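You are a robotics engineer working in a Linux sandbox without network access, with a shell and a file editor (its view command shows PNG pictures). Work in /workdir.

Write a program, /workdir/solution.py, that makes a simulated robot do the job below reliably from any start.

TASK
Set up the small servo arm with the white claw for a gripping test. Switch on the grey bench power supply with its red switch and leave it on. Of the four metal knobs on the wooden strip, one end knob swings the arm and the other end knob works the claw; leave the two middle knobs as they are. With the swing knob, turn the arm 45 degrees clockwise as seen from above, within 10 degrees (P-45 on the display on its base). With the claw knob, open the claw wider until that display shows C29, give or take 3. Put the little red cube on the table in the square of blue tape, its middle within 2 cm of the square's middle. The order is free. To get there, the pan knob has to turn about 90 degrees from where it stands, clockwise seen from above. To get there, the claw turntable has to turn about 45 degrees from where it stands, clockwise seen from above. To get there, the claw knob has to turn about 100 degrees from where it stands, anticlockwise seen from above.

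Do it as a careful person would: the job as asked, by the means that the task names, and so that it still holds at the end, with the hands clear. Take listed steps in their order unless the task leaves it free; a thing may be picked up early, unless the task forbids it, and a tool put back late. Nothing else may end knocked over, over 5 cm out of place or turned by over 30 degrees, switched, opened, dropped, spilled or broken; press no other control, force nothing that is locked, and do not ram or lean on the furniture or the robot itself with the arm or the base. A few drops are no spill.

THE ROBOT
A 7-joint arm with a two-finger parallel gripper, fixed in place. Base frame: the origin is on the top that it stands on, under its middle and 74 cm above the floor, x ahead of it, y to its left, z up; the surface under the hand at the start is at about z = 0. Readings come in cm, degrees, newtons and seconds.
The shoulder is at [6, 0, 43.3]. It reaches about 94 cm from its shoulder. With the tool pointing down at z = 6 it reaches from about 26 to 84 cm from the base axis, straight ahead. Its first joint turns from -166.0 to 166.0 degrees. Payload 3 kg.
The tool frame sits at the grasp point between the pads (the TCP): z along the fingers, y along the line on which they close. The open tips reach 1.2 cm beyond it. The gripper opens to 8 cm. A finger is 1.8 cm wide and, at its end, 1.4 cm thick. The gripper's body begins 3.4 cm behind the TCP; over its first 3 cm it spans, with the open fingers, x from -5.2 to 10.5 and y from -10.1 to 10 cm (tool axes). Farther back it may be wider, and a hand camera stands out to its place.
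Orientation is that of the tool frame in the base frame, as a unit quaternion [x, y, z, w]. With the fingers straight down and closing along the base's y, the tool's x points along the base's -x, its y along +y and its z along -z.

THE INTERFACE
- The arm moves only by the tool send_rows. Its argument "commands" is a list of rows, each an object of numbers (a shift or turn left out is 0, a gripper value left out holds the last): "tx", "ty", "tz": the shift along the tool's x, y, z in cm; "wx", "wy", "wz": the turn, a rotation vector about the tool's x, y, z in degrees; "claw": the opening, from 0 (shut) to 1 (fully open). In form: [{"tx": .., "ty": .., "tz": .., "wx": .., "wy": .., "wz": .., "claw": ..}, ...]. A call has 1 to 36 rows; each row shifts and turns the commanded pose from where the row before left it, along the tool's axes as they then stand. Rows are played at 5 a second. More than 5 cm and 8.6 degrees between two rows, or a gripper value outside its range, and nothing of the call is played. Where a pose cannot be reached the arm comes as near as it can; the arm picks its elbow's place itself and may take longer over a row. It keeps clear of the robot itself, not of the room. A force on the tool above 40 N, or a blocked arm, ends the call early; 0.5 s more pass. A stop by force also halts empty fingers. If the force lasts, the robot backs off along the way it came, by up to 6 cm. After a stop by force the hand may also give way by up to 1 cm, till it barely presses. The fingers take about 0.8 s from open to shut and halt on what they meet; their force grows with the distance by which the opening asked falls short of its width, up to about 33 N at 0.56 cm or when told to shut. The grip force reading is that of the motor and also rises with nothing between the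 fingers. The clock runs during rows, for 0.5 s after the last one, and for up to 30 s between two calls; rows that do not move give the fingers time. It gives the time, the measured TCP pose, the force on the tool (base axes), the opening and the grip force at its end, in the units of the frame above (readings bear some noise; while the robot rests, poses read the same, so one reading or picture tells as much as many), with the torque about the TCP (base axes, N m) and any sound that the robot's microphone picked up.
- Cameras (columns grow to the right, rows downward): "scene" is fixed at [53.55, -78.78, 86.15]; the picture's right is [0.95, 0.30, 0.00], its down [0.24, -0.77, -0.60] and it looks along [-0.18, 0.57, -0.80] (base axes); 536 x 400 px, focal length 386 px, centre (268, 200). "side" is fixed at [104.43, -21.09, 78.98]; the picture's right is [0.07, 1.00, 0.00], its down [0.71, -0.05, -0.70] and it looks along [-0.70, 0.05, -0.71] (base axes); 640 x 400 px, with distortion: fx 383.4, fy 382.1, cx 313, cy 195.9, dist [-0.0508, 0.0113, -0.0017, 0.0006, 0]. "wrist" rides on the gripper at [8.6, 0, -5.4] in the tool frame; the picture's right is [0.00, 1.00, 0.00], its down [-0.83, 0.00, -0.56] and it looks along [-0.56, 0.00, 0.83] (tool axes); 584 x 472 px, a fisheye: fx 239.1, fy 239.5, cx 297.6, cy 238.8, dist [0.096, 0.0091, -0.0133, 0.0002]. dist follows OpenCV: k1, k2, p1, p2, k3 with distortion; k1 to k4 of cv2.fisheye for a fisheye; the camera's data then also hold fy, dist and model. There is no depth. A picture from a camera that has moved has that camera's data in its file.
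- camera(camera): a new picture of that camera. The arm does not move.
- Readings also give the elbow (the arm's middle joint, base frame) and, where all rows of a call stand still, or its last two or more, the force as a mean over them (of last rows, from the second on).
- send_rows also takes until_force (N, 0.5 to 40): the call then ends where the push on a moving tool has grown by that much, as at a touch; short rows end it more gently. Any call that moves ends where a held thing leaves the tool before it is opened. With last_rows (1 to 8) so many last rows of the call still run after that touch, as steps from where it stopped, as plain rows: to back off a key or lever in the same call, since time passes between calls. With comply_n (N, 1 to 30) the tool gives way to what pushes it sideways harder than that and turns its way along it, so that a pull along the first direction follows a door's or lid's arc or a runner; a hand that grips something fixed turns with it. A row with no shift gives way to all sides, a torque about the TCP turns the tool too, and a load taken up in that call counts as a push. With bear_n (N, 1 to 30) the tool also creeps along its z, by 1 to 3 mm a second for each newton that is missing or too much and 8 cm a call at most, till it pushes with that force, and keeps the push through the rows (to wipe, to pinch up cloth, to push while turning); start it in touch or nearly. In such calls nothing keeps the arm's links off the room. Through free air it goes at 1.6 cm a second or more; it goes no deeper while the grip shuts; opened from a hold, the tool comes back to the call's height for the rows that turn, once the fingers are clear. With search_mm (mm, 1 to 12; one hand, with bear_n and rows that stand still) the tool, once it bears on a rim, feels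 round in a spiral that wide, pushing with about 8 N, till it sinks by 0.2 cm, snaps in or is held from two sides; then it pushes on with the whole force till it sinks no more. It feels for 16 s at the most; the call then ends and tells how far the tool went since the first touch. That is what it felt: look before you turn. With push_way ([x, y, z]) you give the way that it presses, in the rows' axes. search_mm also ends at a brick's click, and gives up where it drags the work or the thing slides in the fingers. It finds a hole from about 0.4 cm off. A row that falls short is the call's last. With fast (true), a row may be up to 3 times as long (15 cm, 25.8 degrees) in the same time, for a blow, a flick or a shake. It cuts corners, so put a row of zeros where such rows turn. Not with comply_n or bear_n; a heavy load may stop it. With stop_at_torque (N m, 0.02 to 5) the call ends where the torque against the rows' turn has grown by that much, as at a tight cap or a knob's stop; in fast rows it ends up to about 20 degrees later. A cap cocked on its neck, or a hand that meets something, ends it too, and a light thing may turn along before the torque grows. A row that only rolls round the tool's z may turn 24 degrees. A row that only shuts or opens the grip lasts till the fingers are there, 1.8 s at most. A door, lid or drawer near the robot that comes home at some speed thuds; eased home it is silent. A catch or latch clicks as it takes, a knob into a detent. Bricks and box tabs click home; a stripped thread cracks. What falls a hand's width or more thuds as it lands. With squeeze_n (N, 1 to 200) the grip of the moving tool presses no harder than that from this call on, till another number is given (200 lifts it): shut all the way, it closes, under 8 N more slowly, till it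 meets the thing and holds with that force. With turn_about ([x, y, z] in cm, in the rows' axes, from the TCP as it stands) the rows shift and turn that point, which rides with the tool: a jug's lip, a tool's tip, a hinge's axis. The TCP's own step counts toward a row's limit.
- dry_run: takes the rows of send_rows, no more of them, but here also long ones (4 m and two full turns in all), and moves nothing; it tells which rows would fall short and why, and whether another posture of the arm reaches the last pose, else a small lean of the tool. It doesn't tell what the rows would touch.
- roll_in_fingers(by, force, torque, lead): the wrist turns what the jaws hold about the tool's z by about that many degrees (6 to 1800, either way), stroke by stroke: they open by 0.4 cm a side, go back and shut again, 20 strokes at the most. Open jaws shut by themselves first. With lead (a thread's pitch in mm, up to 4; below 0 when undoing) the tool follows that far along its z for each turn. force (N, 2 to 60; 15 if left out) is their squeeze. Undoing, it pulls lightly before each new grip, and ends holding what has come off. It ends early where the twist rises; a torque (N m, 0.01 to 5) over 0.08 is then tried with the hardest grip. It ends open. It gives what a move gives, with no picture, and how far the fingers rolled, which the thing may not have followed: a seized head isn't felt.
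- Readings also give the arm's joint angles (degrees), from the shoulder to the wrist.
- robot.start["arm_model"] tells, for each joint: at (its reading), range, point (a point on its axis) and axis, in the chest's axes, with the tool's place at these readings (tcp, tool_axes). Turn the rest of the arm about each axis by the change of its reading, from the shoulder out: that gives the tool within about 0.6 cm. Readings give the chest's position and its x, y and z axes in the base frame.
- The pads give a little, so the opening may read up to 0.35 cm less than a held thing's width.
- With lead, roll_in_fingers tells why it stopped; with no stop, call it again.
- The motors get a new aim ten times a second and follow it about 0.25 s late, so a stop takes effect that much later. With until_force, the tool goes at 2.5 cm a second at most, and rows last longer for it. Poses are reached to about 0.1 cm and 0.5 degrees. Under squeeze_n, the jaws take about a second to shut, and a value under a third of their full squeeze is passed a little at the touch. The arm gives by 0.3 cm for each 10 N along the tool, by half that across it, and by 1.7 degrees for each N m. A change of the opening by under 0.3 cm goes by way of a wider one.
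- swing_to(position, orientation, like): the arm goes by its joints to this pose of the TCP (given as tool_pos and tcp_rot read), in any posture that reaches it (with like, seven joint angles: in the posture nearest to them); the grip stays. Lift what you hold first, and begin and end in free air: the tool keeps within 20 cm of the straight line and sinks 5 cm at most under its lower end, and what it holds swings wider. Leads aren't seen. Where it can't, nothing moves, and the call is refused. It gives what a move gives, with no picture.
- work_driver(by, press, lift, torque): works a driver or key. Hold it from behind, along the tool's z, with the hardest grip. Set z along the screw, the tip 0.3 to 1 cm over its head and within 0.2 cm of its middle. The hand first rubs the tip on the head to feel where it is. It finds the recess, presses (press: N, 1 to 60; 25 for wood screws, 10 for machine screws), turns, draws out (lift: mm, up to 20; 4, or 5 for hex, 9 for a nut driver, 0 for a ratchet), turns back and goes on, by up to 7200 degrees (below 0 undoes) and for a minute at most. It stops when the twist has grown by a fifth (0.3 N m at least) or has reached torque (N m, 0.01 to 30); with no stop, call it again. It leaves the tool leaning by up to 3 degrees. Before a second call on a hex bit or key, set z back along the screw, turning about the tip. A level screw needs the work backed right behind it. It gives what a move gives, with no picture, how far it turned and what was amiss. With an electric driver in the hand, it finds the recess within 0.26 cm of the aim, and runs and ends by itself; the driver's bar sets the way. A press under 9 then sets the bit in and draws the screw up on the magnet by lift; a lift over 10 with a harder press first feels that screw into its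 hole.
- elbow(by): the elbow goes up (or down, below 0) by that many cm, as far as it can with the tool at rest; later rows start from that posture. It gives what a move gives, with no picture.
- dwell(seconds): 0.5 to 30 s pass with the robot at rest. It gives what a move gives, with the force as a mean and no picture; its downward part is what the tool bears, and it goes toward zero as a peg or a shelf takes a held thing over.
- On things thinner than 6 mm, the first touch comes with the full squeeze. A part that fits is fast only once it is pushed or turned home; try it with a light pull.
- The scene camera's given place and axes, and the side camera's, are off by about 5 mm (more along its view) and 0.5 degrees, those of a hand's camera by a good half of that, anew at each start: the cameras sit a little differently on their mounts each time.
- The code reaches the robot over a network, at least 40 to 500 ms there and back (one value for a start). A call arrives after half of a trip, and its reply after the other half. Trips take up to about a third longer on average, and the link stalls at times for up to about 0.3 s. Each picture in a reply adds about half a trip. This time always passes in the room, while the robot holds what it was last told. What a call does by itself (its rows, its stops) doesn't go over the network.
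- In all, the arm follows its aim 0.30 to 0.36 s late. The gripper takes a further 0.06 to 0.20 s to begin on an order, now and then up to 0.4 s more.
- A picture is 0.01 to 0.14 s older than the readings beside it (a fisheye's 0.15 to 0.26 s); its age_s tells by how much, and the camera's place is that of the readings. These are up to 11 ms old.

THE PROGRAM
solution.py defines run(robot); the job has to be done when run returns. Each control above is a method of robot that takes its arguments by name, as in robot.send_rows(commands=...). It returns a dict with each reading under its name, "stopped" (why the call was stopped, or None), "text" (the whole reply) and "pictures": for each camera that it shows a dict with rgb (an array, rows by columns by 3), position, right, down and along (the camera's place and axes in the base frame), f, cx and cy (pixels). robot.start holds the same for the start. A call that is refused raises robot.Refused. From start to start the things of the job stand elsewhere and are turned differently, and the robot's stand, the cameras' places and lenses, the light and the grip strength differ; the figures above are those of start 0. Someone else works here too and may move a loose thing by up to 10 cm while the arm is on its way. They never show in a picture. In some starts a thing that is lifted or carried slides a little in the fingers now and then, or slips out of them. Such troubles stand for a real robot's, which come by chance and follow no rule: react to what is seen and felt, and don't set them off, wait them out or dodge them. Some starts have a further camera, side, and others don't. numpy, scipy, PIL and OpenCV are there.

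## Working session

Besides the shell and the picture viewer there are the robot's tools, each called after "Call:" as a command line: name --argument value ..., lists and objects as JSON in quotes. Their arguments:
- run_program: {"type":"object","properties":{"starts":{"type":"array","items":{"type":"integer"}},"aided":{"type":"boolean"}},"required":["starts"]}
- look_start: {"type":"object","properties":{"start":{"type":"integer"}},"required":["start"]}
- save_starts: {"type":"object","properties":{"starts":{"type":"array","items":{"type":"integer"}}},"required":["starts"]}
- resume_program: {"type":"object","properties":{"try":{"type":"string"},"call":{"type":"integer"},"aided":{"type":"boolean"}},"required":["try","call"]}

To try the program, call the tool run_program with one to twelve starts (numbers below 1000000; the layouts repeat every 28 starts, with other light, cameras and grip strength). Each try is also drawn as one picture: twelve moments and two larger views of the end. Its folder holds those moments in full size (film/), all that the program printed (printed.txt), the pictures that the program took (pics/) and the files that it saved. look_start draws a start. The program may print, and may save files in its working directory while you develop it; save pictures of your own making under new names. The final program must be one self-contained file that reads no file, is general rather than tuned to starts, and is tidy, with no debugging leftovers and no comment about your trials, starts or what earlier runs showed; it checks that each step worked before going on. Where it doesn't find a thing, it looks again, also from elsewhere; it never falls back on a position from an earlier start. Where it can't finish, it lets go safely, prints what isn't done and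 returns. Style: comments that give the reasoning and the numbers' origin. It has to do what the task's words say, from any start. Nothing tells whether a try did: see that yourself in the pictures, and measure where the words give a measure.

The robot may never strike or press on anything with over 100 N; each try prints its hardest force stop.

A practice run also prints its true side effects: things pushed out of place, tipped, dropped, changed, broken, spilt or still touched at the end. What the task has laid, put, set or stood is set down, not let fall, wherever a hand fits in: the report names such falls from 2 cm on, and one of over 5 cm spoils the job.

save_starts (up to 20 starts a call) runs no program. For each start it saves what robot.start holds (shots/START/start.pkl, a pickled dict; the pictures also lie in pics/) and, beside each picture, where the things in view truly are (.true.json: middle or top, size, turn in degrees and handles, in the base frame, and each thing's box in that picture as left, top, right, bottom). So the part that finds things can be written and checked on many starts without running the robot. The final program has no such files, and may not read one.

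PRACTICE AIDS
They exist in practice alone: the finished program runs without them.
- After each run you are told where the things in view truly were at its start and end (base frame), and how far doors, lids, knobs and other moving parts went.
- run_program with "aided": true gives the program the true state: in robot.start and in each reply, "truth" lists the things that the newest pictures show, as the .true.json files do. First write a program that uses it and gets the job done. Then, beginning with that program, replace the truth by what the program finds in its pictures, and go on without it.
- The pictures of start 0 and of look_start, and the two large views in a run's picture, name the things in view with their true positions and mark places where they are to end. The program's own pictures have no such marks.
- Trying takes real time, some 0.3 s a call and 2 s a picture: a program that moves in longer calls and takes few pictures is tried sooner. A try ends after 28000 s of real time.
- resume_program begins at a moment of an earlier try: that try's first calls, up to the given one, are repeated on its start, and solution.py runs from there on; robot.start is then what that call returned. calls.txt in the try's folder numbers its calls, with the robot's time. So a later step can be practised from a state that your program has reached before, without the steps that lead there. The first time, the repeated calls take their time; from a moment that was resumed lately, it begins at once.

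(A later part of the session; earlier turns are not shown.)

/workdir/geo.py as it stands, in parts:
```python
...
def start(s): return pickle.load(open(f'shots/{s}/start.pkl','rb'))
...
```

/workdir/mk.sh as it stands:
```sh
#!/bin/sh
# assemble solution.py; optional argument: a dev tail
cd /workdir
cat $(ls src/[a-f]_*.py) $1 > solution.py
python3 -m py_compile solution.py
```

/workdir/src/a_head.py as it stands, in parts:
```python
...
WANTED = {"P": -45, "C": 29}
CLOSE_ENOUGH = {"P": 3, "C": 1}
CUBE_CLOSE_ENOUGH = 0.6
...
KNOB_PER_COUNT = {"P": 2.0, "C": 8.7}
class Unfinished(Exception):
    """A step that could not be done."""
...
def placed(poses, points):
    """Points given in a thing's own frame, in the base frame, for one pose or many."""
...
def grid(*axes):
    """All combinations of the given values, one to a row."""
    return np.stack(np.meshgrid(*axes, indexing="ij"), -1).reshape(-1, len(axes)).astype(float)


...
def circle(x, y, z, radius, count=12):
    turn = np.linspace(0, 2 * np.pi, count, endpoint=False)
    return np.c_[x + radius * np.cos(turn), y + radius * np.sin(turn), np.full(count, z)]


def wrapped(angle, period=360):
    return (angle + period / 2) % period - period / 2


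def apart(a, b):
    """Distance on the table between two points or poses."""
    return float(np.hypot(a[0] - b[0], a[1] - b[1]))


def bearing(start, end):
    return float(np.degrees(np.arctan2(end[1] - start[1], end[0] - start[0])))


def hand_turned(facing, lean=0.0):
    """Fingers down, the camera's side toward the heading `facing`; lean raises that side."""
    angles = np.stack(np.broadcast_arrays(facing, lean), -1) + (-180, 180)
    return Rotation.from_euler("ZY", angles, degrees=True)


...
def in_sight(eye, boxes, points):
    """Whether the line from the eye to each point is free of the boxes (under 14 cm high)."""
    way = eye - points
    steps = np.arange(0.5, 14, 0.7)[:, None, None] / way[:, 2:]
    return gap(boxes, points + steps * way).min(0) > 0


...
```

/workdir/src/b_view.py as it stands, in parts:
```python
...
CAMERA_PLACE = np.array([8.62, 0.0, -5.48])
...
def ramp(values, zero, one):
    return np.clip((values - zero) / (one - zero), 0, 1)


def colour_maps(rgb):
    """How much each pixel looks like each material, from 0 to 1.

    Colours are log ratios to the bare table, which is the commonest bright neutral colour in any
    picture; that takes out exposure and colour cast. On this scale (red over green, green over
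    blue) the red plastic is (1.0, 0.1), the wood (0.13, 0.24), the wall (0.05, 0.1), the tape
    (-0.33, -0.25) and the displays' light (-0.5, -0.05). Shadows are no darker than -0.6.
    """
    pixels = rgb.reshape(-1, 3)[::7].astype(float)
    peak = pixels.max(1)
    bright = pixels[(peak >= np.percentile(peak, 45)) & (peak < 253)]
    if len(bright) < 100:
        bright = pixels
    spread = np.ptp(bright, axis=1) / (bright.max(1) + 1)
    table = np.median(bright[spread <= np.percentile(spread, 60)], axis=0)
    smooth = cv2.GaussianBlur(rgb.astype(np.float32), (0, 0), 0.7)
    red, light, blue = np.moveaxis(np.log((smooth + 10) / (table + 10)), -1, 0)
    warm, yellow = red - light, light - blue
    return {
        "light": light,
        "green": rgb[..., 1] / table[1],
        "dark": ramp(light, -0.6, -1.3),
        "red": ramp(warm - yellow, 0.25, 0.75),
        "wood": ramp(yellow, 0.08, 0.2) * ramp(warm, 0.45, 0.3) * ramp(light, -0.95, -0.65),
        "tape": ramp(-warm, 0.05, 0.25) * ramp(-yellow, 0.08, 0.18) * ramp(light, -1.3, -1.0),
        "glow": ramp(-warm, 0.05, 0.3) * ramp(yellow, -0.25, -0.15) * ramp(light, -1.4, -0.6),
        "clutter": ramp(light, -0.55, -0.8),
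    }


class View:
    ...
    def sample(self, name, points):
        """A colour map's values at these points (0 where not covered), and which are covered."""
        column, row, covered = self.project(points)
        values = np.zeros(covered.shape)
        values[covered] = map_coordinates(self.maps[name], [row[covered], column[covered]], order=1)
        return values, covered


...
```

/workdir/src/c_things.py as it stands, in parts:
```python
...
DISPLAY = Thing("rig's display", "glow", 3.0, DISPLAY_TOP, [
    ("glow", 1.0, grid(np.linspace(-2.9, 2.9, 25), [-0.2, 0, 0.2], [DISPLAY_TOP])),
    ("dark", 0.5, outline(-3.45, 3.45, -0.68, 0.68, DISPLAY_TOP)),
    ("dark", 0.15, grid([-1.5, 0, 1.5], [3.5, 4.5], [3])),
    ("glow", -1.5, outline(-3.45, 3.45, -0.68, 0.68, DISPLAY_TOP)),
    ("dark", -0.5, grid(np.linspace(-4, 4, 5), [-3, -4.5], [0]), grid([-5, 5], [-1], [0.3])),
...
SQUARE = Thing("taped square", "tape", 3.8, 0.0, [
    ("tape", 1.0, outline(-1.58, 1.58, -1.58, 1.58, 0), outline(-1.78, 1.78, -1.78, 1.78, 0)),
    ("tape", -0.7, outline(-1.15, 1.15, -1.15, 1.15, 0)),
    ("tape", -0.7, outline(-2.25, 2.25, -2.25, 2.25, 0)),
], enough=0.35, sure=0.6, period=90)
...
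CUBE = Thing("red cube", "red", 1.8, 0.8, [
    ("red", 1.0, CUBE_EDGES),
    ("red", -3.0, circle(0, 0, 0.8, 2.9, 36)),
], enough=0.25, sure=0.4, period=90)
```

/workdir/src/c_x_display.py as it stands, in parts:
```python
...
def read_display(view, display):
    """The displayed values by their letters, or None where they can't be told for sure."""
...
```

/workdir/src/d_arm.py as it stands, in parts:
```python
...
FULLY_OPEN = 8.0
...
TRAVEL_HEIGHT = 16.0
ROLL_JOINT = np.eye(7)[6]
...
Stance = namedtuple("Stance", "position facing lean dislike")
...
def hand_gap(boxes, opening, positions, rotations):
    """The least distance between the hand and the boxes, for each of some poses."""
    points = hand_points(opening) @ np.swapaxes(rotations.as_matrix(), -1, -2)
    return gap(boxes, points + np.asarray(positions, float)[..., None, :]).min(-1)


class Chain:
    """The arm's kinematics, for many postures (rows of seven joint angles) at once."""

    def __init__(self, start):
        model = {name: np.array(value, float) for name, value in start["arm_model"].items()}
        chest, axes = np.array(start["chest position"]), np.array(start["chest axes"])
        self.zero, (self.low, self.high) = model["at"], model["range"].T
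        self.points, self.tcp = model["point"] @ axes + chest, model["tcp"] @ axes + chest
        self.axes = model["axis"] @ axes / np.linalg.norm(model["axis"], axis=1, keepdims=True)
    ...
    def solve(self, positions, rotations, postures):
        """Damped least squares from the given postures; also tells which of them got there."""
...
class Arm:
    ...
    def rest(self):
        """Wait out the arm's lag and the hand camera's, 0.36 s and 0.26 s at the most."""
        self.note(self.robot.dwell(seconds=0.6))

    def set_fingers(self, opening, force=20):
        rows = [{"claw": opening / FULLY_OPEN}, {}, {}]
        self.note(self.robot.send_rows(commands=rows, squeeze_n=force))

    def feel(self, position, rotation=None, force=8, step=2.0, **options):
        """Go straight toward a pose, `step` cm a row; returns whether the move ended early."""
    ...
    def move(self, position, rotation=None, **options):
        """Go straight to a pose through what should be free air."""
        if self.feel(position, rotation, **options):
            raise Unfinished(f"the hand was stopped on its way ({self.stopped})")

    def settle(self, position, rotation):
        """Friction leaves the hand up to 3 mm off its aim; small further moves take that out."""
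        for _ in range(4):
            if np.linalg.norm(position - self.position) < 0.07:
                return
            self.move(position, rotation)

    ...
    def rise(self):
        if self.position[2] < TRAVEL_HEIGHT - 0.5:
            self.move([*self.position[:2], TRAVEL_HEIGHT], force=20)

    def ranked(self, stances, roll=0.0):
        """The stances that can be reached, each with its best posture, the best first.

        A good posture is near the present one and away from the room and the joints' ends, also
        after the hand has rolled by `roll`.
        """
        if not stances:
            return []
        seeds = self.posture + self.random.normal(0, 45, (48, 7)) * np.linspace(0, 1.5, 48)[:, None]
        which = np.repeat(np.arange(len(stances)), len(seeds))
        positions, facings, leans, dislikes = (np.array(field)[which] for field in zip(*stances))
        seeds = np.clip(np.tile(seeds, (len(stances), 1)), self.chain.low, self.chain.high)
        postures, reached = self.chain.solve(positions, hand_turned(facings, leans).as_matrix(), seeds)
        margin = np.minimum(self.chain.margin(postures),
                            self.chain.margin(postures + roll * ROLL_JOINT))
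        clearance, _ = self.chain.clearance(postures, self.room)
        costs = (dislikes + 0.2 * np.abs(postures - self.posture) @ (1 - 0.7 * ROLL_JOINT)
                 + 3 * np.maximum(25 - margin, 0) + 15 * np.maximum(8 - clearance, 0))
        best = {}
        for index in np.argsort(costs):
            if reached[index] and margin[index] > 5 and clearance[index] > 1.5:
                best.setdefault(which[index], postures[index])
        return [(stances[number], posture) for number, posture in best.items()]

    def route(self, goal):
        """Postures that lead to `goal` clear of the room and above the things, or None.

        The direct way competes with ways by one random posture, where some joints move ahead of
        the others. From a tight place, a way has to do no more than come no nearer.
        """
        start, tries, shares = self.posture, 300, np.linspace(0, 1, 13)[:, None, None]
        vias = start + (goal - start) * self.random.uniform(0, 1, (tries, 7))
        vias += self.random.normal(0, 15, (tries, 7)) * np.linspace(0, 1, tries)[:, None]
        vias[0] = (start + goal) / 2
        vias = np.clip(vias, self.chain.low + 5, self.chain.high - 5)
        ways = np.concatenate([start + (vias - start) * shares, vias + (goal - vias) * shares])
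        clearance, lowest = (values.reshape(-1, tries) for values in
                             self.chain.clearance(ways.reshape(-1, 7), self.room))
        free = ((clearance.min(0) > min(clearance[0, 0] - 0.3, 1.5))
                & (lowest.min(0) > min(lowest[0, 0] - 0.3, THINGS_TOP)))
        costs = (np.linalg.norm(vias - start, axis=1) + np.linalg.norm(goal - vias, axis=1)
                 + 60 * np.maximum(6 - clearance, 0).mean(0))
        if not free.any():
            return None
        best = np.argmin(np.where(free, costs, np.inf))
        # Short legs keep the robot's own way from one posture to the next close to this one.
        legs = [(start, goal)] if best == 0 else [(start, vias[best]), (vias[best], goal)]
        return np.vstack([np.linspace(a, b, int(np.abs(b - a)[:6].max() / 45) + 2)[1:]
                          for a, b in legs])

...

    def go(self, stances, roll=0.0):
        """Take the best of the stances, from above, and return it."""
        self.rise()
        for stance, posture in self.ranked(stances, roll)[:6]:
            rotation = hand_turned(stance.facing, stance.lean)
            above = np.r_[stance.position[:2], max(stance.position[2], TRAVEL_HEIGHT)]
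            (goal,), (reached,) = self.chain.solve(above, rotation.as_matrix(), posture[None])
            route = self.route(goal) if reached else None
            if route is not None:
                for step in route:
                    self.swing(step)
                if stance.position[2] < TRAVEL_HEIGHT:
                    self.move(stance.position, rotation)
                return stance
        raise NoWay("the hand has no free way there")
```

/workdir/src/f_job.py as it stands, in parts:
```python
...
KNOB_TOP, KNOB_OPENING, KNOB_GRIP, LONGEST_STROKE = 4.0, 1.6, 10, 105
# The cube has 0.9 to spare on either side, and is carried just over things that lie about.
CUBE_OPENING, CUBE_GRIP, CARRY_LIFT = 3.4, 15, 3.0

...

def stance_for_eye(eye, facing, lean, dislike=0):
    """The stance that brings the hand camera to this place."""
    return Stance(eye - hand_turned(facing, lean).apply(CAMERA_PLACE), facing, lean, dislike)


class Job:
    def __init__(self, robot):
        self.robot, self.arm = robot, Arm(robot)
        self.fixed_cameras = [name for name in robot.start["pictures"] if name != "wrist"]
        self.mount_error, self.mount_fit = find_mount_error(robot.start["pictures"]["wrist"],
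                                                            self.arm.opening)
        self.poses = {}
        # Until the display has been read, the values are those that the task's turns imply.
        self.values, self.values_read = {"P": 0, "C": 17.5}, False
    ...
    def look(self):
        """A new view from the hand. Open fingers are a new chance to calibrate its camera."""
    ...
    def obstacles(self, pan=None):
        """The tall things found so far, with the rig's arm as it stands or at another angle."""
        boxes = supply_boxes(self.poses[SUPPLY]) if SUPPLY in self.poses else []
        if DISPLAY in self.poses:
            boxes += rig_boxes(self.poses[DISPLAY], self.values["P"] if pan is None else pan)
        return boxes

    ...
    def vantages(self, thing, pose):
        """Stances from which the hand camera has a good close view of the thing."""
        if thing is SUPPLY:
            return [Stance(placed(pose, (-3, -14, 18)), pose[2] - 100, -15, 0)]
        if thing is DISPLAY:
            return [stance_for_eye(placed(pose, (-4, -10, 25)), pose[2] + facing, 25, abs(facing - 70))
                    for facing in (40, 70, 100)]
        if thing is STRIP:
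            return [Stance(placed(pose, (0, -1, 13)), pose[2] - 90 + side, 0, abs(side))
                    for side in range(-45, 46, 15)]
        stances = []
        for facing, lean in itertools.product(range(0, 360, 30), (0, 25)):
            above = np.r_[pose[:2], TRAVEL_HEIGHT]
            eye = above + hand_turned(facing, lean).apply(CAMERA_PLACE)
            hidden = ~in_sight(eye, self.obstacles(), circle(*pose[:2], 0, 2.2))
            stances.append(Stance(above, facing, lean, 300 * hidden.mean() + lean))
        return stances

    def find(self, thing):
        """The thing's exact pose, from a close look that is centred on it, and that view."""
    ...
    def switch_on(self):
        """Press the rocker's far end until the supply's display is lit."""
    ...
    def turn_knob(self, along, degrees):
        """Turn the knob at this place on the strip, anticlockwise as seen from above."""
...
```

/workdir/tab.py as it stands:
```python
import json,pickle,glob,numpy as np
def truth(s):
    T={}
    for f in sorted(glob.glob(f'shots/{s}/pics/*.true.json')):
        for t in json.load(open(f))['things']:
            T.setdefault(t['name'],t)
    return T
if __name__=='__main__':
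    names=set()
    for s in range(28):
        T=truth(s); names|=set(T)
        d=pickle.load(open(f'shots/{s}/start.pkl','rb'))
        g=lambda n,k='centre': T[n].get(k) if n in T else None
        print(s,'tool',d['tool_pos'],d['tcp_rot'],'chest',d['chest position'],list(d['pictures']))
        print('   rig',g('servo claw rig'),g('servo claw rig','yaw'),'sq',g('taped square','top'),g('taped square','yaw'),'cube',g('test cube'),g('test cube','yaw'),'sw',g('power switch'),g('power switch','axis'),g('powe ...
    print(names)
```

```bash
cd /workdir; python3 - <<'E'
s=open('/workdir/src/d_arm.py').read()
i=s.index('    def ranked('); j=s.index('    def route(')
s=s[:i]+'''    def ranked(self, stances, roll=0.0, near=None):
        """The stances that can be reached, each with its best posture, the best first.

        A good posture is near the present one (or `near`) and away from the room and the joints'
        ends, also after the hand has rolled by `roll`.
        """
        if not stances:
            return []
        chain, near, count = self.chain, self.posture if near is None else near, 48
        seeds = near + self.random.normal(0, 1, (count, 7)) * np.linspace(0, 60, count)[:, None]
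        # The last joint can't go round, so it is started from all over its range.
        seeds[:, 6] = np.resize(np.linspace(chain.low[6] + 40, chain.high[6] - 40, 4), count)
        seeds = np.tile(np.clip(seeds, chain.low, chain.high), (len(stances), 1))
        which = np.repeat(np.arange(len(stances)), count)
        positions, facings, leans, dislikes = (np.array(field)[which] for field in zip(*stances))
        postures, reached = chain.solve(positions, hand_turned(facings, leans).as_matrix(), seeds)
        margin = np.minimum(chain.margin(postures), chain.margin(postures + roll * ROLL_JOINT))
        clearance, _ = chain.clearance(postures, self.room)
        # The third joint swings the elbow aside; far aside, it is hard to get back from.
        costs = (dislikes + 0.2 * np.abs(postures - near) @ (1 - 0.5 * ROLL_JOINT)
                 + 0.01 * postures[:, 2] ** 2
                 + 3 * np.maximum(25 - margin, 0) + 15 * np.maximum(8 - clearance, 0))
        best = {}
        for index in np.argsort(costs):
            if reached[index] and margin[index] > 5 and clearance[index] > 1.5:
                best.setdefault(which[index], postures[index])
        return [(stances[number], posture) for number, posture in best.items()]

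'''+s[j:]
s=s.replace('''    def go(self, stances, roll=0.0):''','''    def go(self, stances, **wishes):''').replace("self.ranked(stances, roll)[:6]","self.ranked(stances, **wishes)[:6]")
s=s.replace('''class Chain:''','''def room_for(stance, opening, boxes):
    """The hand's least distance from the boxes on its way straight down into a stance."""
    x, y, z = stance.position
    way = grid([x], [y], np.arange(z, TRAVEL_HEIGHT, 2.0))
    return hand_gap(boxes, opening, way, hand_turned(stance.facing, stance.lean)).min()


class Chain:''')
open('/workdir/src/d_arm.py','w').write(s)

s=open('/workdir/src/b_view.py').read()
s=s.replace('ramp(warm - yellow, 0.25, 0.75)','ramp(warm - yellow, 0.2, 0.55)')
open('/workdir/src/b_view.py','w').write(s)

s=open('/workdir/src/f_job.py').read()
s=s.replace("CARRY_LIFT = 3.4, 15, 3.0","CARRY_LIFT = 3.4, 15, 3.5")
s=s.replace('''            return [stance_for_eye(placed(pose, (-4, -10, 25)), pose[2] + facing, 25, abs(facing - 70))
                    for facing in (40, 70, 100)]
''','''            return [stance._replace(position=np.r_[stance.position[:2], TRAVEL_HEIGHT])
                    for stance in reading_stances(pose)]
''')
i=s.index('def stance_for_eye'); j=s.index('class Job:')
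s=s[:i]+'''def reading_stances(display):
    """Stances that bring the hand camera 13 cm from the display, where a sign is 10 pixels wide.

    The hand stays in front and to the left, out of the sweep of the rig's arm.
    """
    stances = []
    for number, (x, y, facing) in enumerate(((-4.3, -5, 55), (-3, -6, 70), (-5.5, -4.5, 40))):
        facing += display[2]
        position = placed(display, (x, y, 13.2)) - hand_turned(facing, 30).apply(CAMERA_PLACE)
        stances.append(Stance(position, facing, 30, 20 * number))
    return stances


def grip_height(lean):
    """The TCP's height that leaves the fingertips' lowest edge 0.2 above the table."""
    return 0.2 + 1.2 * np.cos(np.radians(lean)) + 0.9 * abs(np.sin(np.radians(lean)))


def with_room(stances, boxes):
    """Those stances for the cube that leave the hand a centimetre; tight ones are disliked."""
    rooms = [room_for(stance, CUBE_OPENING, boxes) for stance in stances]
    return [stance._replace(dislike=stance.dislike + 40 * max(3 - room, 0))
            for stance, room in zip(stances, rooms) if room > 1]


def cube_grips(cube, boxes, view):
    """Ways to grip the cube by two faces, best upright, square to it and over bare table.

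    Leaning the hand gives more reach and more room; the camera limits a lean toward it to 10.
    """
    stances = []
    under_fingers = grid([-0.9, 0, 0.9], np.outer([1, -1], [1.7, 2.4, 3.1, 3.6]).ravel(), [0])
    for side, skew, lean in itertools.product(range(0, 360, 90), (0, -12, 12), (0, -10, 15, 30)):
        facing = cube[2] + side + skew
        clutter, _ = view.sample("clutter", placed((*cube[:2], facing), under_fingers))
        stances.append(Stance(np.r_[cube[:2], grip_height(lean)], facing, lean,
                              3 * abs(skew) + 2 * abs(lean) + 200 * clutter.mean()))
    return with_room(stances, boxes)


def cube_landings(square, boxes, held_lean=0):
    """Ways to set the cube down, best with the lean that it was gripped with, so that it is level."""
    return with_room([Stance(np.r_[square[:2], grip_height(lean)], facing, lean, 5 * abs(lean - held_lean))
                      for facing in square[2] + np.arange(0, 360, 15)
                      for lean in {held_lean, held_lean / 2, 0}], boxes)


def carry_route(start, end, boxes):
    """The shortest way for the held cube that keeps the hand off the boxes, as key poses.

    A pose is (x, y, z, facing, lean). The cube stays low, where a slip does no harm, and goes by
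    one other place if need be, turning before, there or after. Failing that it goes over the top.
    """
    middle = (start + end) / 2
    spots = middle[:2] + grid(*[np.arange(-20, 21, 5)] * 2)
    spots = [spot for spot in spots if 30 < np.linalg.norm(spot) < 80]
    for spot in sorted(spots, key=lambda spot: apart(start, spot) + apart(spot, end)):
        for shares in ((0.5, 0.5), (0, 1), (1, 1), (0, 0)):
            keys = [start, *[np.r_[spot, middle[2], start[3:] + share * (end - start)[3:]]
                             for share in shares], end]
            way = np.vstack([np.linspace(a, b, 12) for a, b in itertools.pairwise(keys)])
            gaps = hand_gap(boxes, 1.6, way[:, :3], hand_turned(way[:, 3], way[:, 4]))
            if gaps.min() > min(gaps[0] - 0.2, gaps[-1] - 0.2, 2.5):
                return keys
    return [start, *[np.r_[pose[:2], TRAVEL_HEIGHT, pose[3:]] for pose in (start, end)], end]


'''+s[j:]
s+='''
    def read_values(self):
        """Read the rig's display from one place after another; returns whether that worked."""
        display, _ = self.find(DISPLAY)
        for stance in reading_stances(display):
            if room_for(stance, FULLY_OPEN, self.obstacles()) > 1.5 and self.arm.ranked([stance]):
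                self.arm.go([stance])
                view = self.look()
                matches = self.matches(DISPLAY, [view], display, 3)
                values = read_display(view, matches[0][1]) if matches else None
                print("display:", values, DEBUG[-1:])
                if values:
                    self.poses[DISPLAY], self.values = matches[0][1], values
                    return True
        return False

    def set_value(self, letter, wanted):
        """Turn the knob for P or C, stroke by stroke, until the display shows the wanted value."""
        other = "C" if letter == "P" else "P"
        for _ in range(5):
            before = dict(self.values)
            error = wanted - before[letter]
            if abs(error) <= CLOSE_ENOUGH[letter]:
                return
            stroke = np.clip(error * KNOB_PER_COUNT[letter], -LONGEST_STROKE, LONGEST_STROKE)
            self.turn_knob(self.knobs[letter], stroke)
            # Should the display be unreadable, the stroke is taken to have done what it should.
            self.values[letter] += stroke / KNOB_PER_COUNT[letter]
            self.values_read = False
            self.values_read = self.read_values()
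            if abs(self.values[letter] - before[letter]) <= 1 < abs(self.values[other] - before[other]):
                print("The end knobs work the other way round.")
                self.knobs = {letter: self.knobs[other], other: self.knobs[letter]}
        if abs(wanted - self.values[letter]) > CLOSE_ENOUGH[letter]:
            raise Unfinished(f"the display stays at {letter}{self.values[letter]:.0f}")

    # ------------------------------------------------------------------ the cube

    def pan_for_cube(self, cube, square, view):
        """An angle of the rig's arm at which the hand gets at both the cube and the square.

        The claw hangs over the square at first, and may hang over the cube at the wanted angle;
        the arm then has to wait on the other side.
        """
        now = self.values["P"]
        for pan in [now] + [pan for pan in (WANTED["P"], 50, 70) if abs(pan - now) > CLOSE_ENOUGH["P"]]:
            boxes = self.obstacles(pan)
            if self.arm.ranked(cube_landings(square, boxes)) and self.arm.ranked(cube_grips(cube, boxes, view)):
                return pan
        raise Unfinished("the hand has no room to grip the cube")

    def pick_cube(self, cube, square, view):
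        """Grip the cube so that little turning is left for the way, and return the stance."""
        boxes = self.obstacles()
        (_, landing), *_ = self.arm.ranked(cube_landings(square, boxes))
        grips = cube_grips(cube, boxes, view)
        hover = self.arm.go([grip._replace(position=np.r_[cube[:2], 9]) for grip in grips], near=landing)
        # A last look, for it may have been moved meanwhile; the rig may hide it from here.
        view = self.look()
        matches = self.matches(CUBE, [view], cube, 3)
        print("hover", hover, matches[:1])
        if in_sight(view.eye, boxes, circle(*cube[:2], 0, 1.5)).all():
            if not matches or apart(matches[0][1], cube) > 0.8:
                raise Unfinished("the cube is not where it was seen")
            cube = matches[0][1]
        grip = hover._replace(position=np.r_[cube[:2], grip_height(hover.lean)])
        rotation = hand_turned(grip.facing, grip.lean)
        self.arm.set_fingers(CUBE_OPENING)
        self.arm.move(grip.position + (0, 0, 2), rotation)
        self.arm.settle(grip.position + (0, 0, 2), rotation)
        self.arm.feel(grip.position, rotation, force=4, step=0.4)
        if self.arm.position[2] > grip.position[2] + 0.6:
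            raise Unfinished("the fingers met something above the table")
        self.arm.set_fingers(0, CUBE_GRIP)
        print("held", self.arm.position, self.arm.opening)
        self.check_held()
        return grip

    def holds_cube(self):
        """The cube's 1.6 reads up to 0.35 less between the pads, and more if it sits askew."""
        return 1.1 < self.arm.opening < 2.4

    def check_held(self):
        if not self.holds_cube():
            raise Unfinished("the cube is not in the fingers")

    def carry_cube(self, grip, square):
        """Bring the held cube to just above the square's middle."""
        boxes = self.obstacles()
        options = self.arm.ranked(cube_landings(square, boxes, grip.lean))
        if not options:
            raise Unfinished("the hand has no room over the square")
        landing, posture = options[0]
        # Of the two ways round, the hand has to turn the one that its last joint allows.
        swept = wrapped(bearing((0, 0), square) - bearing((0, 0), grip.position))
        turn = swept - (posture - self.arm.posture)[6]
        turn += wrapped(landing.facing - grip.facing - turn)
        lift = (0, 0, CARRY_LIFT)
        keys = carry_route(np.r_[grip.position + lift, grip.facing, grip.lean],
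                           np.r_[landing.position + lift, grip.facing + turn, landing.lean], boxes)
        print("carry", landing, np.round(keys, 1))
        self.arm.move(keys[0][:3])
        for a, b in itertools.pairwise(keys):
            for pose in np.linspace(a, b, int(np.ceil(np.abs(b - a).max() / 120)) + 1)[1:]:
                self.check_held()
                self.arm.move(pose[:3], hand_turned(*pose[3:]))
        over = landing.position + (0, 0, 1)
        if apart(self.arm.position, over) < 1:
            self.arm.move(over, hand_turned(landing.facing, landing.lean))
            self.arm.settle(over, hand_turned(landing.facing, landing.lean))
        self.check_held()

    def set_down(self):
        """Lower the cube, if it is still held, till it meets the table; let go and back off."""
        self.arm.rest()
        if self.holds_cube():
            self.arm.feel([*self.arm.position[:2], 0.9], force=3, step=0.25)
        print("down", self.arm.position, self.arm.opening, self.arm.stopped)
        self.arm.set_fingers(CUBE_OPENING)
        self.arm.rise()
        self.arm.set_fingers(FULLY_OPEN)

    def place_cube(self):
        """Move the cube until a picture shows it in the square."""
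        if SQUARE not in self.poses:
            self.find(SQUARE)
        square = self.poses[SQUARE]
        for _ in range(4):
            cube, view = self.find(CUBE)
            if apart(cube, square) < CUBE_CLOSE_ENOUGH:
                return
            pan = self.pan_for_cube(cube, square, view)
            if pan != self.values["P"]:
                self.set_value("P", pan)
                continue
            try:
                self.carry_cube(self.pick_cube(cube, square, view), square)
            finally:
                self.poses[CUBE] = np.r_[self.arm.position[:2], 0]
                self.set_down()
        raise Unfinished("the cube does not stay in the square")
'''
open('/workdir/src/f_job.py','w').write(s)
E
cat > dev2.py <<'E'

def run(robot):
    np.set_printoptions(suppress=True,precision=2)
    job=Job(robot); arm=job.arm
    sw=arm.swing
    def swing(q):
        sw(q); print('   swing',q.round(),'dq',np.abs(q-arm.posture).max().round(1),arm.position)
    arm.swing=swing
    job.switch_on()
    print('mount',job.mount_error,job.mount_fit)
    job.read_values()
    job.set_value('C',29)
    job.set_value('P',-45)
    job.place_cube()
    job.set_value('P',-45)
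E
./mk.sh dev2.py
```

```text
(no output)
```

Call:
run_program --starts '[0,11,23]' --aided true

```text
start 0: the program crashed; ended at 30 s after 18 calls; force stops 0; side effects: none; picture: runs/007_start0/film.png
truly, at the start (base frame, cm): power switch middle [76.8, 1.2, 8.1], turned to -12.0 degrees (shut -12.0, open 12.0); claw turntable middle [46.5, -30.9, 7.5], turned to -0.0 degrees (shut -75.0, open 75.0); test cube middle [66.3, -47.6, 0.8], turned -35.0 degrees; taped square top [61.8, -30.5, 0.0], turned 0.0 degrees; white test lead middle [48.9, -12.1, 2.2]; green test lead middle [46.0, -16.9, 2.3]; claw thumb middle [60.4, -28.5, 8.8], turned to 17.5 degrees (shut 0.0, open 35.0); claw boom middle [51.2, -31.4, 8.6], turned to -0.0 degrees (shut -25.0, open 50.0); claw wrist middle [56.5, -31.1, 7.5], turned to 0.0 degrees (shut -75.0, open 75.0); claw finger middle [60.4, -32.5, 8.8], turned to 17.5 degrees (shut 0.0, open 35.0); servo lead rig plug middle [41.3, -28.4, 2.2], turned 0.0 degrees; servo claw rig middle [46.5, -30.5, 2.5], turned 0.0 degrees; banana plug middle [76.0, 7.0, 9.1], turned 0.0 degrees; voltage dial middle [83.5, 0.3, 8.9], turned to 112.5 degrees (shut 0.0, open 270.0); small bolt middle [79.6, -20.7, 0.7], turned 24.0 degrees; banana plug middle [80.8, 7.0, 9.1], turned 0.0 degrees
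truly, at the end (base frame, cm): power switch middle [76.8, 1.2, 8.1], turned to -12.0 degrees (shut -12.0, open 12.0); claw turntable middle [46.5, -30.9, 7.5], turned to -0.0 degrees (shut -75.0, open 75.0); test cube middle [66.3, -47.6, 0.8], turned -35.0 degrees; taped square top [61.8, -30.5, 0.0], turned 0.0 degrees; voltage dial middle [83.5, 0.3, 8.9], turned to 112.5 degrees (shut 0.0, open 270.0); banana plug middle [76.0, 7.0, 9.1], turned 0.0 degrees; banana plug middle [80.8, 7.0, 9.1], turned 0.0 degrees; bench power supply middle [81.0, 2.1, 4.2], turned 0.0 degrees; small bolt middle [79.6, -20.7, 0.7], turned 24.0 degrees; small bolt middle [82.6, -21.0, 0.7], turned 105.0 degrees; small bolt middle [79.9, -21.9, 0.7], turned -160.0 degrees; screw dish middle [81.0, -22.0, 1.3], turned 0.0 degrees; small bolt middle [79.3, -23.3, 0.7], turned 160.0 degrees; small bolt middle [81.5, -23.9, 0.7], turned 8.0 degrees; pen middle [95.0, -17.0, 0.5], turned 10.0 degrees; pen pot middle [102.5, -5.0, 4.9], turned 0.0 degrees
truly, parts that move: power switch turns from -12 (shut) to 12 (open) degrees: -12 at the start, -12 to -12 on the way, -12 at the end; claw turntable turns from -75 (shut) to 75 (open) degrees: -0 at the start, -0 to -0 on the way, -0 at the end; claw thumb turns from 0 (shut) to 35 (open) degrees: 17.5 at the start, 17.5 to 17.5 on the way, 17.5 at the end; claw boom turns from -25 (shut) to 50 (open) degrees: -0 at the start, -0 to -0 on the way, -0 at the end; claw wrist turns from -75 (shut) to 75 (open) degrees: 0 at the start, 0 to 0 on the way, 0 at the end; claw finger turns from 0 (shut) to 35 (open) degrees: 17.5 at the start, 17.5 to 17.5 on the way, 17.5 at the end; voltage dial turns from 0 (shut) to 270 (open) degrees: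 112.5 at the start, 112.5 to 112.5 on the way, 112.5 at the end
   swing [-57.  36.  28. 113. -10.  40. -66.] dq 0.7 [ 58.53 -27.58  17.51]
   swing [-37.  48.  28.  93.  -7.  45. -92.] dq 0.4 [ 73.51 -12.91  17.98]
power supply: at [77.1  1.3  0.2], match 0.94
   swing [-38.  52.  29.  90. -13.  50. -90.] dq 0.6 [ 72.43 -13.17  15.17]
   swing [-34.  58.  37.  83. -21.  50. -88.] dq 1.1 [77.14 -3.83 16.  ]
Traceback (most recent call last):
  File "solution.py", line 1111, in run
    job.switch_on()
    ~~~~~~~~~~~~~^^
  File "solution.py", line 925, in switch_on
    self.arm.settle(over, rotation)
    ~~~~~~~~~~~~~~~^^^^^^^^^^^^^^^^
  File "solution.py", line 591, in settle
    self.move(position, rotation)
    ~~~~~~~~~^^^^^^^^^^^^^^^^^^^^
  File "solution.py", line 584, in move
    raise Unfinished(f"the hand was stopped on its way ({self.stopped})")
<run_path>.Unfinished: the hand was stopped on its way (stopped in row 1: the arm was blocked (forearm on something outside); the commanded pose is now the measured one)

start 11: the program crashed; ended at 5 s after 6 calls; force stops 0; side effects: none; picture: runs/007_start11/film.png
truly, at the start (base frame, cm): power switch middle [76.8, 1.2, 8.1], turned to -12.0 degrees (shut -12.0, open 12.0); claw turntable middle [46.5, -30.9, 7.5], turned to -0.0 degrees (shut -75.0, open 75.0); test cube middle [60.2, -36.0, 0.8], turned 118.0 degrees; taped square top [61.8, -30.5, 0.0], turned 0.0 degrees; flux remover bottle middle [57.4, 12.8, 58.2], turned 10.0 degrees; white test lead middle [48.9, -12.1, 2.2]; green test lead middle [46.0, -16.9, 2.3]; parts jar middle [74.0, 11.0, 50.5], turned 0.0 degrees; banana plug middle [76.0, 7.0, 9.1], turned 0.0 degrees; jar lid middle [74.0, 11.0, 53.7],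 turned 0.0 degrees; servo lead rig plug middle [41.3, -28.4, 2.2], turned 0.0 degrees; claw boom middle [51.2, -31.4, 8.6], turned to -0.0 degrees (shut -25.0, open 50.0); claw thumb middle [60.4, -28.5, 8.8], turned to 17.5 degrees (shut 0.0, open 35.0); banana plug middle [80.8, 7.0, 9.1], turned 0.0 degrees
truly, at the end (base frame, cm): power switch middle [76.8, 1.2, 8.1], turned to -12.0 degrees (shut -12.0, open 12.0); pan knob middle [8.1, -42.6, 2.9], turned to 0.0 degrees (shut -150.0, open 150.0); claw turntable middle [46.5, -30.9, 7.5], turned to -0.0 degrees (shut -75.0, open 75.0); claw knob middle [15.6, -36.7, 2.9], turned to 0.0 degrees (shut -150.0, open 150.0); test cube middle [60.2, -36.0, 0.8], turned 118.0 degrees; taped square top [61.8, -30.5, 0.0], turned 0.0 degrees; green test lead middle [46.0, -16.9, 2.3]; white test lead middle [48.9, -12.1, 2.2]; claw boom middle [51.2, -31.4, 8.6], turned to -0.0 degrees (shut -25.0, open 50.0); servo lead middle [19.8, -25.7, 2.0]; servo claw rig middle [46.5, -30.5, 2.5], turned 0.0 degrees; claw wrist middle [56.5, -31.1, 7.5], turned to 0.0 degrees (shut -75.0, open 75.0); crocodile clip middle [11.2, -29.2, 5.3], turned -52.0 degrees; claw thumb middle [60.4, -28.5, 8.8], turned to 17.5 degrees (shut 0.0, open 35.0); capacitor middle [6.4, -27.6, 7.4], turned -52.0 degrees; claw finger middle [60.4, -32.5, 8.8], turned to 17.5 degrees (shut 0.0, open 35.0)
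truly, parts that move: power switch turns from -12 (shut) to 12 (open) degrees: -12 at the start, -12 to -12 on the way, -12 at the end; claw turntable turns from -75 (shut) to 75 (open) degrees: -0 at the start, -0 to -0 on the way, -0 at the end; claw boom turns from -25 (shut) to 50 (open) degrees: -0 at the start, -0 to -0 on the way, -0 at the end; claw thumb turns from 0 (shut) to 35 (open) degrees: 17.5 at the start, 17.5 to 17.5 on the way, 17.5 at the end; claw wrist turns from -75 (shut) to 75 (open) degrees: 0 at the start, 0 to 0 on the way, 0 at the end; claw finger turns from 0 (shut) to 35 (open) degrees: 17.5 at the start, 17.5 to 17.5 on the way, 17.5 at the end; pan knob turns from -150 (shut) to 150 (open) degrees: 0 at the start, 0 to 0 on the way, 0 at the end; claw knob turns from -150 (shut) to 150 (open) degrees: 0 at the start, 0 to 0 on the way, 0 at the end
   swing [ 11. -41. -34. 166. -42.  59.  30.] dq 2.2 [ 33.34 -13.64  32.83]
Traceback (most recent call last):
  File "solution.py", line 660, in swing
    self.note(self.robot.swing_to(position=tcp[0].tolist(), like=posture.tolist(),
              ~~~~~~~~~~~~~~~~~~~^^^^^^^^^^^^^^^^^^^^^^^^^^^^^^^^^^^^^^^^^^^^^^^^^
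Refused: it found no way there; nothing moved

The above exception was the direct cause of the following exception:

Traceback (most recent call last):
  File "solution.py", line 1111, in run
    job.switch_on()
    ~~~~~~~~~~~~~^^
  File "solution.py", line 909, in switch_on
    supply, view = self.find(SUPPLY)
                   ~~~~~~~~~^^^^^^^^
  File "solution.py", line 881, in find
    for pose in self.sightings(thing):
                ~~~~~~~~~~~~~~^^^^^^^
  File "solution.py", line 851, in sightings
    self.arm.go([lookout])
    ~~~~~~~~~~~^^^^^^^^^^^
  File "solution.py", line 677, in go
    self.swing(step)
    ~~~~~~~~~~^^^^^^
  File "solution.py", line 1109, in swing
    sw(q); print('   swing',q.round(),'dq',np.abs(q-arm.posture).max().round(1),arm.position)
    ~~^^^
  File "solution.py", line 663, in swing
    raise Unfinished(f"a move was refused ({refusal})") from refusal
<run_path>.Unfinished: a move was refused (it found no way there; nothing moved)

start 23: the program crashed; ended at 29 s after 18 calls; force stops 0; side effects: none; picture: runs/007_start23/film.png
truly, at the start (base frame, cm): power switch middle [71.8, 1.2, 8.1], turned to -12.0 degrees (shut -12.0, open 12.0); claw turntable middle [41.5, -30.9, 7.5], turned to -0.0 degrees (shut -75.0, open 75.0); test cube middle [75.9, -36.5, 0.8], turned -51.0 degrees; taped square top [56.8, -30.5, 0.0], turned 0.0 degrees; white test lead middle [43.9, -12.1, 2.2]; green test lead middle [41.0, -16.9, 2.3]; claw boom middle [46.2, -31.4, 8.6], turned to -0.0 degrees (shut -25.0, open 50.0); claw thumb middle [55.4, -28.5, 8.8], turned to 17.5 degrees (shut 0.0, open 35.0); servo lead rig plug middle [36.3, -28.4, 2.2], turned 0.0 degrees; claw wrist middle [51.5, -31.1,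 7.5], turned to 0.0 degrees (shut -75.0, open 75.0); banana plug middle [71.0, 7.0, 9.1], turned 0.0 degrees; claw finger middle [55.4, -32.5, 8.8], turned to 17.5 degrees (shut 0.0, open 35.0); flux remover bottle middle [52.4, 12.8, 58.2], turned 10.0 degrees; servo claw rig middle [41.5, -30.5, 2.5], turned 0.0 degrees; banana plug middle [75.8, 7.0, 9.1], turned 0.0 degrees; parts jar middle [69.0, 11.0, 50.5], turned 0.0 degrees
truly, at the end (base frame, cm): power switch middle [71.8, 1.2, 8.1], turned to 12.0 degrees (shut -12.0, open 12.0); claw turntable middle [41.5, -30.9, 7.5], turned to -0.0 degrees (shut -75.0, open 75.0); test cube middle [75.9, -36.5, 0.8], turned -51.0 degrees; taped square top [56.8, -30.5, 0.0], turned 0.0 degrees; banana plug middle [71.0, 7.0, 9.1], turned 0.0 degrees; banana plug middle [75.8, 7.0, 9.1], turned 0.0 degrees; voltage dial middle [78.5, 0.3, 8.9], turned to 112.5 degrees (shut 0.0, open 270.0); bench power supply middle [76.0, 2.1, 4.2], turned 0.0 degrees; screw dish middle [76.0, -22.0, 1.3], turned 0.0 degrees; pen pot middle [97.5, -5.0, 4.9], turned 0.0 degrees; pen middle [90.0, -17.0, 0.5], turned 10.0 degrees; bench power supply cord middle [92.9, 20.1, 2.5]; white test lead middle [43.9, -12.1, 2.2]; bench power supply plug middle [100.0, 23.8, 16.0], turned 0.0 degrees; claw thumb middle [55.4, -28.5, 8.8], turned to 17.5 degrees (shut 0.0, open 35.0); green test lead middle [41.0, -16.9, 2.3]
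truly, parts that move: power switch turns from -12 (shut) to 12 (open) degrees: -12 at the start, -12 to 12 on the way, 12 at the end; claw turntable turns from -75 (shut) to 75 (open) degrees: -0 at the start, -0 to -0 on the way, -0 at the end; claw boom turns from -25 (shut) to 50 (open) degrees: -0 at the start, -0 to -0 on the way, -0 at the end; claw thumb turns from 0 (shut) to 35 (open) degrees: 17.5 at the start, 17.5 to 17.5 on the way, 17.5 at the end; claw wrist turns from -75 (shut) to 75 (open) degrees: 0 at the start, 0 to 0 on the way, 0 at the end; claw finger turns from 0 (shut) to 35 (open) degrees: 17.5 at the start, 17.5 to 17.5 on the way, 17.5 at the end; voltage dial turns from 0 (shut) to 270 (open) degrees: 112.5 at the start, 112.5 to 112.5 on the way, 112.5 at the end
   swing [-46.   7.  -7. 128.  -7.  22. -34.] dq 1.3 [ 43.45 -48.07  36.53]
   swing [-42.  40.  30. 108.  -6.  38. -93.] dq 1.2 [ 67.85 -12.42  18.01]
power supply: at [71.9  1.1 -0.2], match 0.96
   swing [-43.  45.  31. 105. -12.  43. -89.] dq 0.5 [ 66.8  -12.71  15.05]
   swing [-41.  51.  39.  99. -22.  43. -86.] dq 1.2 [71.93 -4.07 15.97]
Traceback (most recent call last):
  File "solution.py", line 1111, in run
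    job.switch_on()
    ~~~~~~~~~~~~~^^
  File "solution.py", line 929, in switch_on
    self.arm.move(front.position, rotation, force=20)
    ~~~~~~~~~~~~~^^^^^^^^^^^^^^^^^^^^^^^^^^^^^^^^^^^^
  File "solution.py", line 584, in move
    raise Unfinished(f"the hand was stopped on its way ({self.stopped})")
<run_path>.Unfinished: the hand was stopped on its way (stopped in row 1: the arm was blocked; the commanded pose is now the measured one)
```

```bash
cd /workdir; wc -l src/*.py; cat runs/007_start0/calls.txt | tail -9; ls runs/007_start0/film runs/007_start0/pics; cat runs/007_start23/calls.txt | tail -9; python3 t7.py SUPPLY 2>&1 | head -30
```

```text
  123 src/a_head.py
  117 src/b_view.py
  110 src/c_things.py
   90 src/c_x_display.py
  241 src/d_arm.py
  421 src/f_job.py
 1102 total
10 12.2 s swing_to
11 13.6 s dwell
12 13.8 s camera
13 18.2 s send_rows
14 22.2 s send_rows
15 23.3 s send_rows
16 24.5 s send_rows
17 25.7 s send_rows
18 29.6 s send_rows
runs/007_start0/film:
00_0s.png
01_2s.png
02_2s.png
03_8s.png
04_8s.png
05_14s.png
06_14s.png
07_22s.png
08_22s.png
09_30s.png
10_30s.png
11_30s.png

runs/007_start0/pics:
000_scene.json
000_scene.png
000_side.json
000_side.png
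000_wrist.json
000_wrist.png
002_wrist.json
002_wrist.png
003_scene.json
003_scene.png
004_side.json
004_side.png
009_wrist.json
009_wrist.png
014_wrist.json
014_wrist.png
10 12.5 s swing_to
11 13.8 s dwell
12 13.9 s camera
13 18.3 s send_rows
14 22.4 s send_rows
15 23.4 s send_rows
16 26.4 s send_rows
17 27.8 s send_rows
18 29.0 s send_rows
 0 power   | sc 0.85 e0.2    1 F0.39 [ 91. -39.] | wr 0.74 e0.7    0 F0.43 [ 82. -26.] | si 0.89 e0.4    0 F0.30 [ 69. -45.] 0.9s
 1 power   | sc 0.51 e0.9  -70 F0.38 [ 63. -27.] | wr       -        F0.21 [ 79. -36.] | si 0.73 e1.2    1 F0.42 [ 59. -35.] 0.5s
 2 power   | sc 0.85 e0.5   -0 F0.30 [ 74. -46.] | wr 0.60 e0.4    0 F0.35 [72.  6.]   | si 0.68 e0.4    1 F0.27 [ 90. -29.] 0.5s
 3 power   | sc 0.99 e0.9   -0 F0.35 [68. -9.]   | wr 0.60 e0.1   -1 F0.29 [54. -7.]   | si 0.90 e0.7   -0 F0.30 [ 63. -13.] 0.7s
 4 power   | sc 0.94 e0.7    0 F0.55 [ 54. -24.] | wr       -        F0.51 [ 44. -25.] | si 0.70 e0.7   -0 F0.44 [ 47. -25.] 0.5s
 5 power   | sc 0.95 e0.8    0 F0.35 [ 70. -27.] | wr       -        F0.23 [ 79. -36.] | si 0.78 e0.6    1 F0.38 [ 66. -35.] 0.4s
 6 power   | sc 0.96 e0.4   -0 F0.32 [41. 53.]   | wr 0.49 e0.5 -166 F0.30 [20. 71.]   | si 0.75 e0.5    0 F0.30 [47. 45.]   0.6s
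 7 power   | sc 0.91 e0.4   -0 F0.37 [ 69. -29.] | wr       -        F0.31 [ 82. -34.] | si 0.70 e1.5    2 F0.40 [ 90. -42.] 0.6s
 8 power   | sc 0.77 e1.0    2 F0.34 [ 60. -22.] | wr       -        F0.24 [ 75. -34.] | si 0.95 e0.4   -0 F0.34 [ 66. -18.] 0.4s
 9 power   | sc 0.73 e0.8    1 F0.30 [ 63. -14.] | wr       -        F0.32 [ 45. -16.] | si 0.62 e1.6   -1 F0.32 [ 52. -17.] 0.5s
10 power   | sc 0.93 e0.6    0 F0.34 [ 75. -32.] | wr 0.60 e0.6   -0 F0.25 [ 64. -22.] | si 0.77 e1.4    2 F0.48 [ 93. -34.] 0.6s
11 power   | sc 0.96 e0.2   -0 F0.33 [ 64. -35.] | wr 0.63 e0.4    1 F0.38 [ 54. -27.] | si 0.79 e0.2    0 F0.30 [ 63. -40.] 0.5s
12 power   | sc 0.75 e0.8    2 F0.29 [ 46. -36.] | wr 0.71 e0.4    0 F0.29 [ 83. -26.] | si 0.82 e0.6    1 F0.43 [ 89. -38.] 0.6s
13 power   | sc 0.79 e1.5   -1 F0.30 [ 55. -17.] | wr 0.43 e0.5  176 F0.28 [ 45. -17.] | si 0.89 e0.9    0 F0.34 [ 58. -20.] 0.5s
14 power   | sc 0.90 e0.5   -0 F0.31 [ 73. -20.] | wr 0.51 e0.4   -0                   | si 0.48 e1.1    2 F0.29 [ 71. -39.] 0.5s
15 power   | sc 0.83 e0.6   -0 F0.30 [ 63. -39.] | wr       -        F0.32 [ 51. -41.] | si       -        F0.30 [ 61. -37.] 0.4s
16 power   | sc 0.93 e1.1    0 F0.40 [ 62. -30.] | wr       -                          | si 0.50 e0.7    3 F0.32 [ 56. -45.] 0.4s
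17 power   | sc 0.83 e1.0    0 F0.30 [ 70. -38.] | wr       -        F0.36 [ 54. -38.] | si 0.73 e0.4    1 F0.47 [ 89. -29.] 0.5s
18 power   | sc 0.80 e0.6   -1 F0.29 [ 70. -43.] | wr 0.56 e0.4   -1 F0.30 [78. -6.]   | si 0.62 e2.0    2 F0.30 [ 62. -50.] 0.6s
19 power   | sc 0.94 e0.6   -0 F0.38 [ 74. -26.] | wr       -        F0.25 [ 57. -28.] | si 0.81 e0.5    1 F0.32 [ 92. -33.] 0.5s
20 power   | sc 0.97 e1.5   -1 F0.33 [ 64. -25.] | wr 0.59 e0.4    2 F0.33 [76.  7.]   | si 0.51 e2.4    4 F0.55 [ 51. -41.] 0.5s
21 power   | sc       -        F0.43 [-10.  70.] | wr 0.71 e0.3    1 F0.37 [ 5. 68.]   | si 0.91 e0.4   -0 F0.30 [35. 64.]   0.5s
22 power   | sc 0.50 e0.5  -74 F0.30 [ 68. -16.] | wr       -        F0.42 [ 53. -20.] | si 0.88 e0.2    1 F0.40 [ 91. -36.] 0.5s
23 power   | sc 0.86 e0.9   -0 F0.30 [ 78. -39.] | wr 0.63 e0.5   -1 F0.47 [ 64. -28.] | si 0.64 e0.9    2 F0.38 [ 82. -45.] 0.7s
24 power   | sc 0.70 e0.8    0 F0.32 [35. 81.]   | wr 0.70 e0.4   -0 F0.32 [31. 54.]   | si 0.97 e0.4   -0 F0.30 [41. 66.]   0.7s
25 power   | sc 0.89 e0.4   -0 F0.36 [ 76. -22.] | wr       -        F0.31 [ 57. -25.] | si 0.71 e0.6    0 F0.31 [ 92. -33.] 0.5s
26 power   | sc 0.62 e1.7    2 F0.37 [ 70. -43.] | wr 0.48 e0.1  146 F0.42 [ 63. -29.] | si 0.81 e1.2   -1 F0.37 [ 76. -33.] 0.5s
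27 power   | sc 0.84 e1.2   -0 F0.30 [ 75. -36.] | wr       -        F0.39 [ 66. -33.] | si 0.66 e0.9    0 F0.30 [ 75. -50.] 0.7s
```

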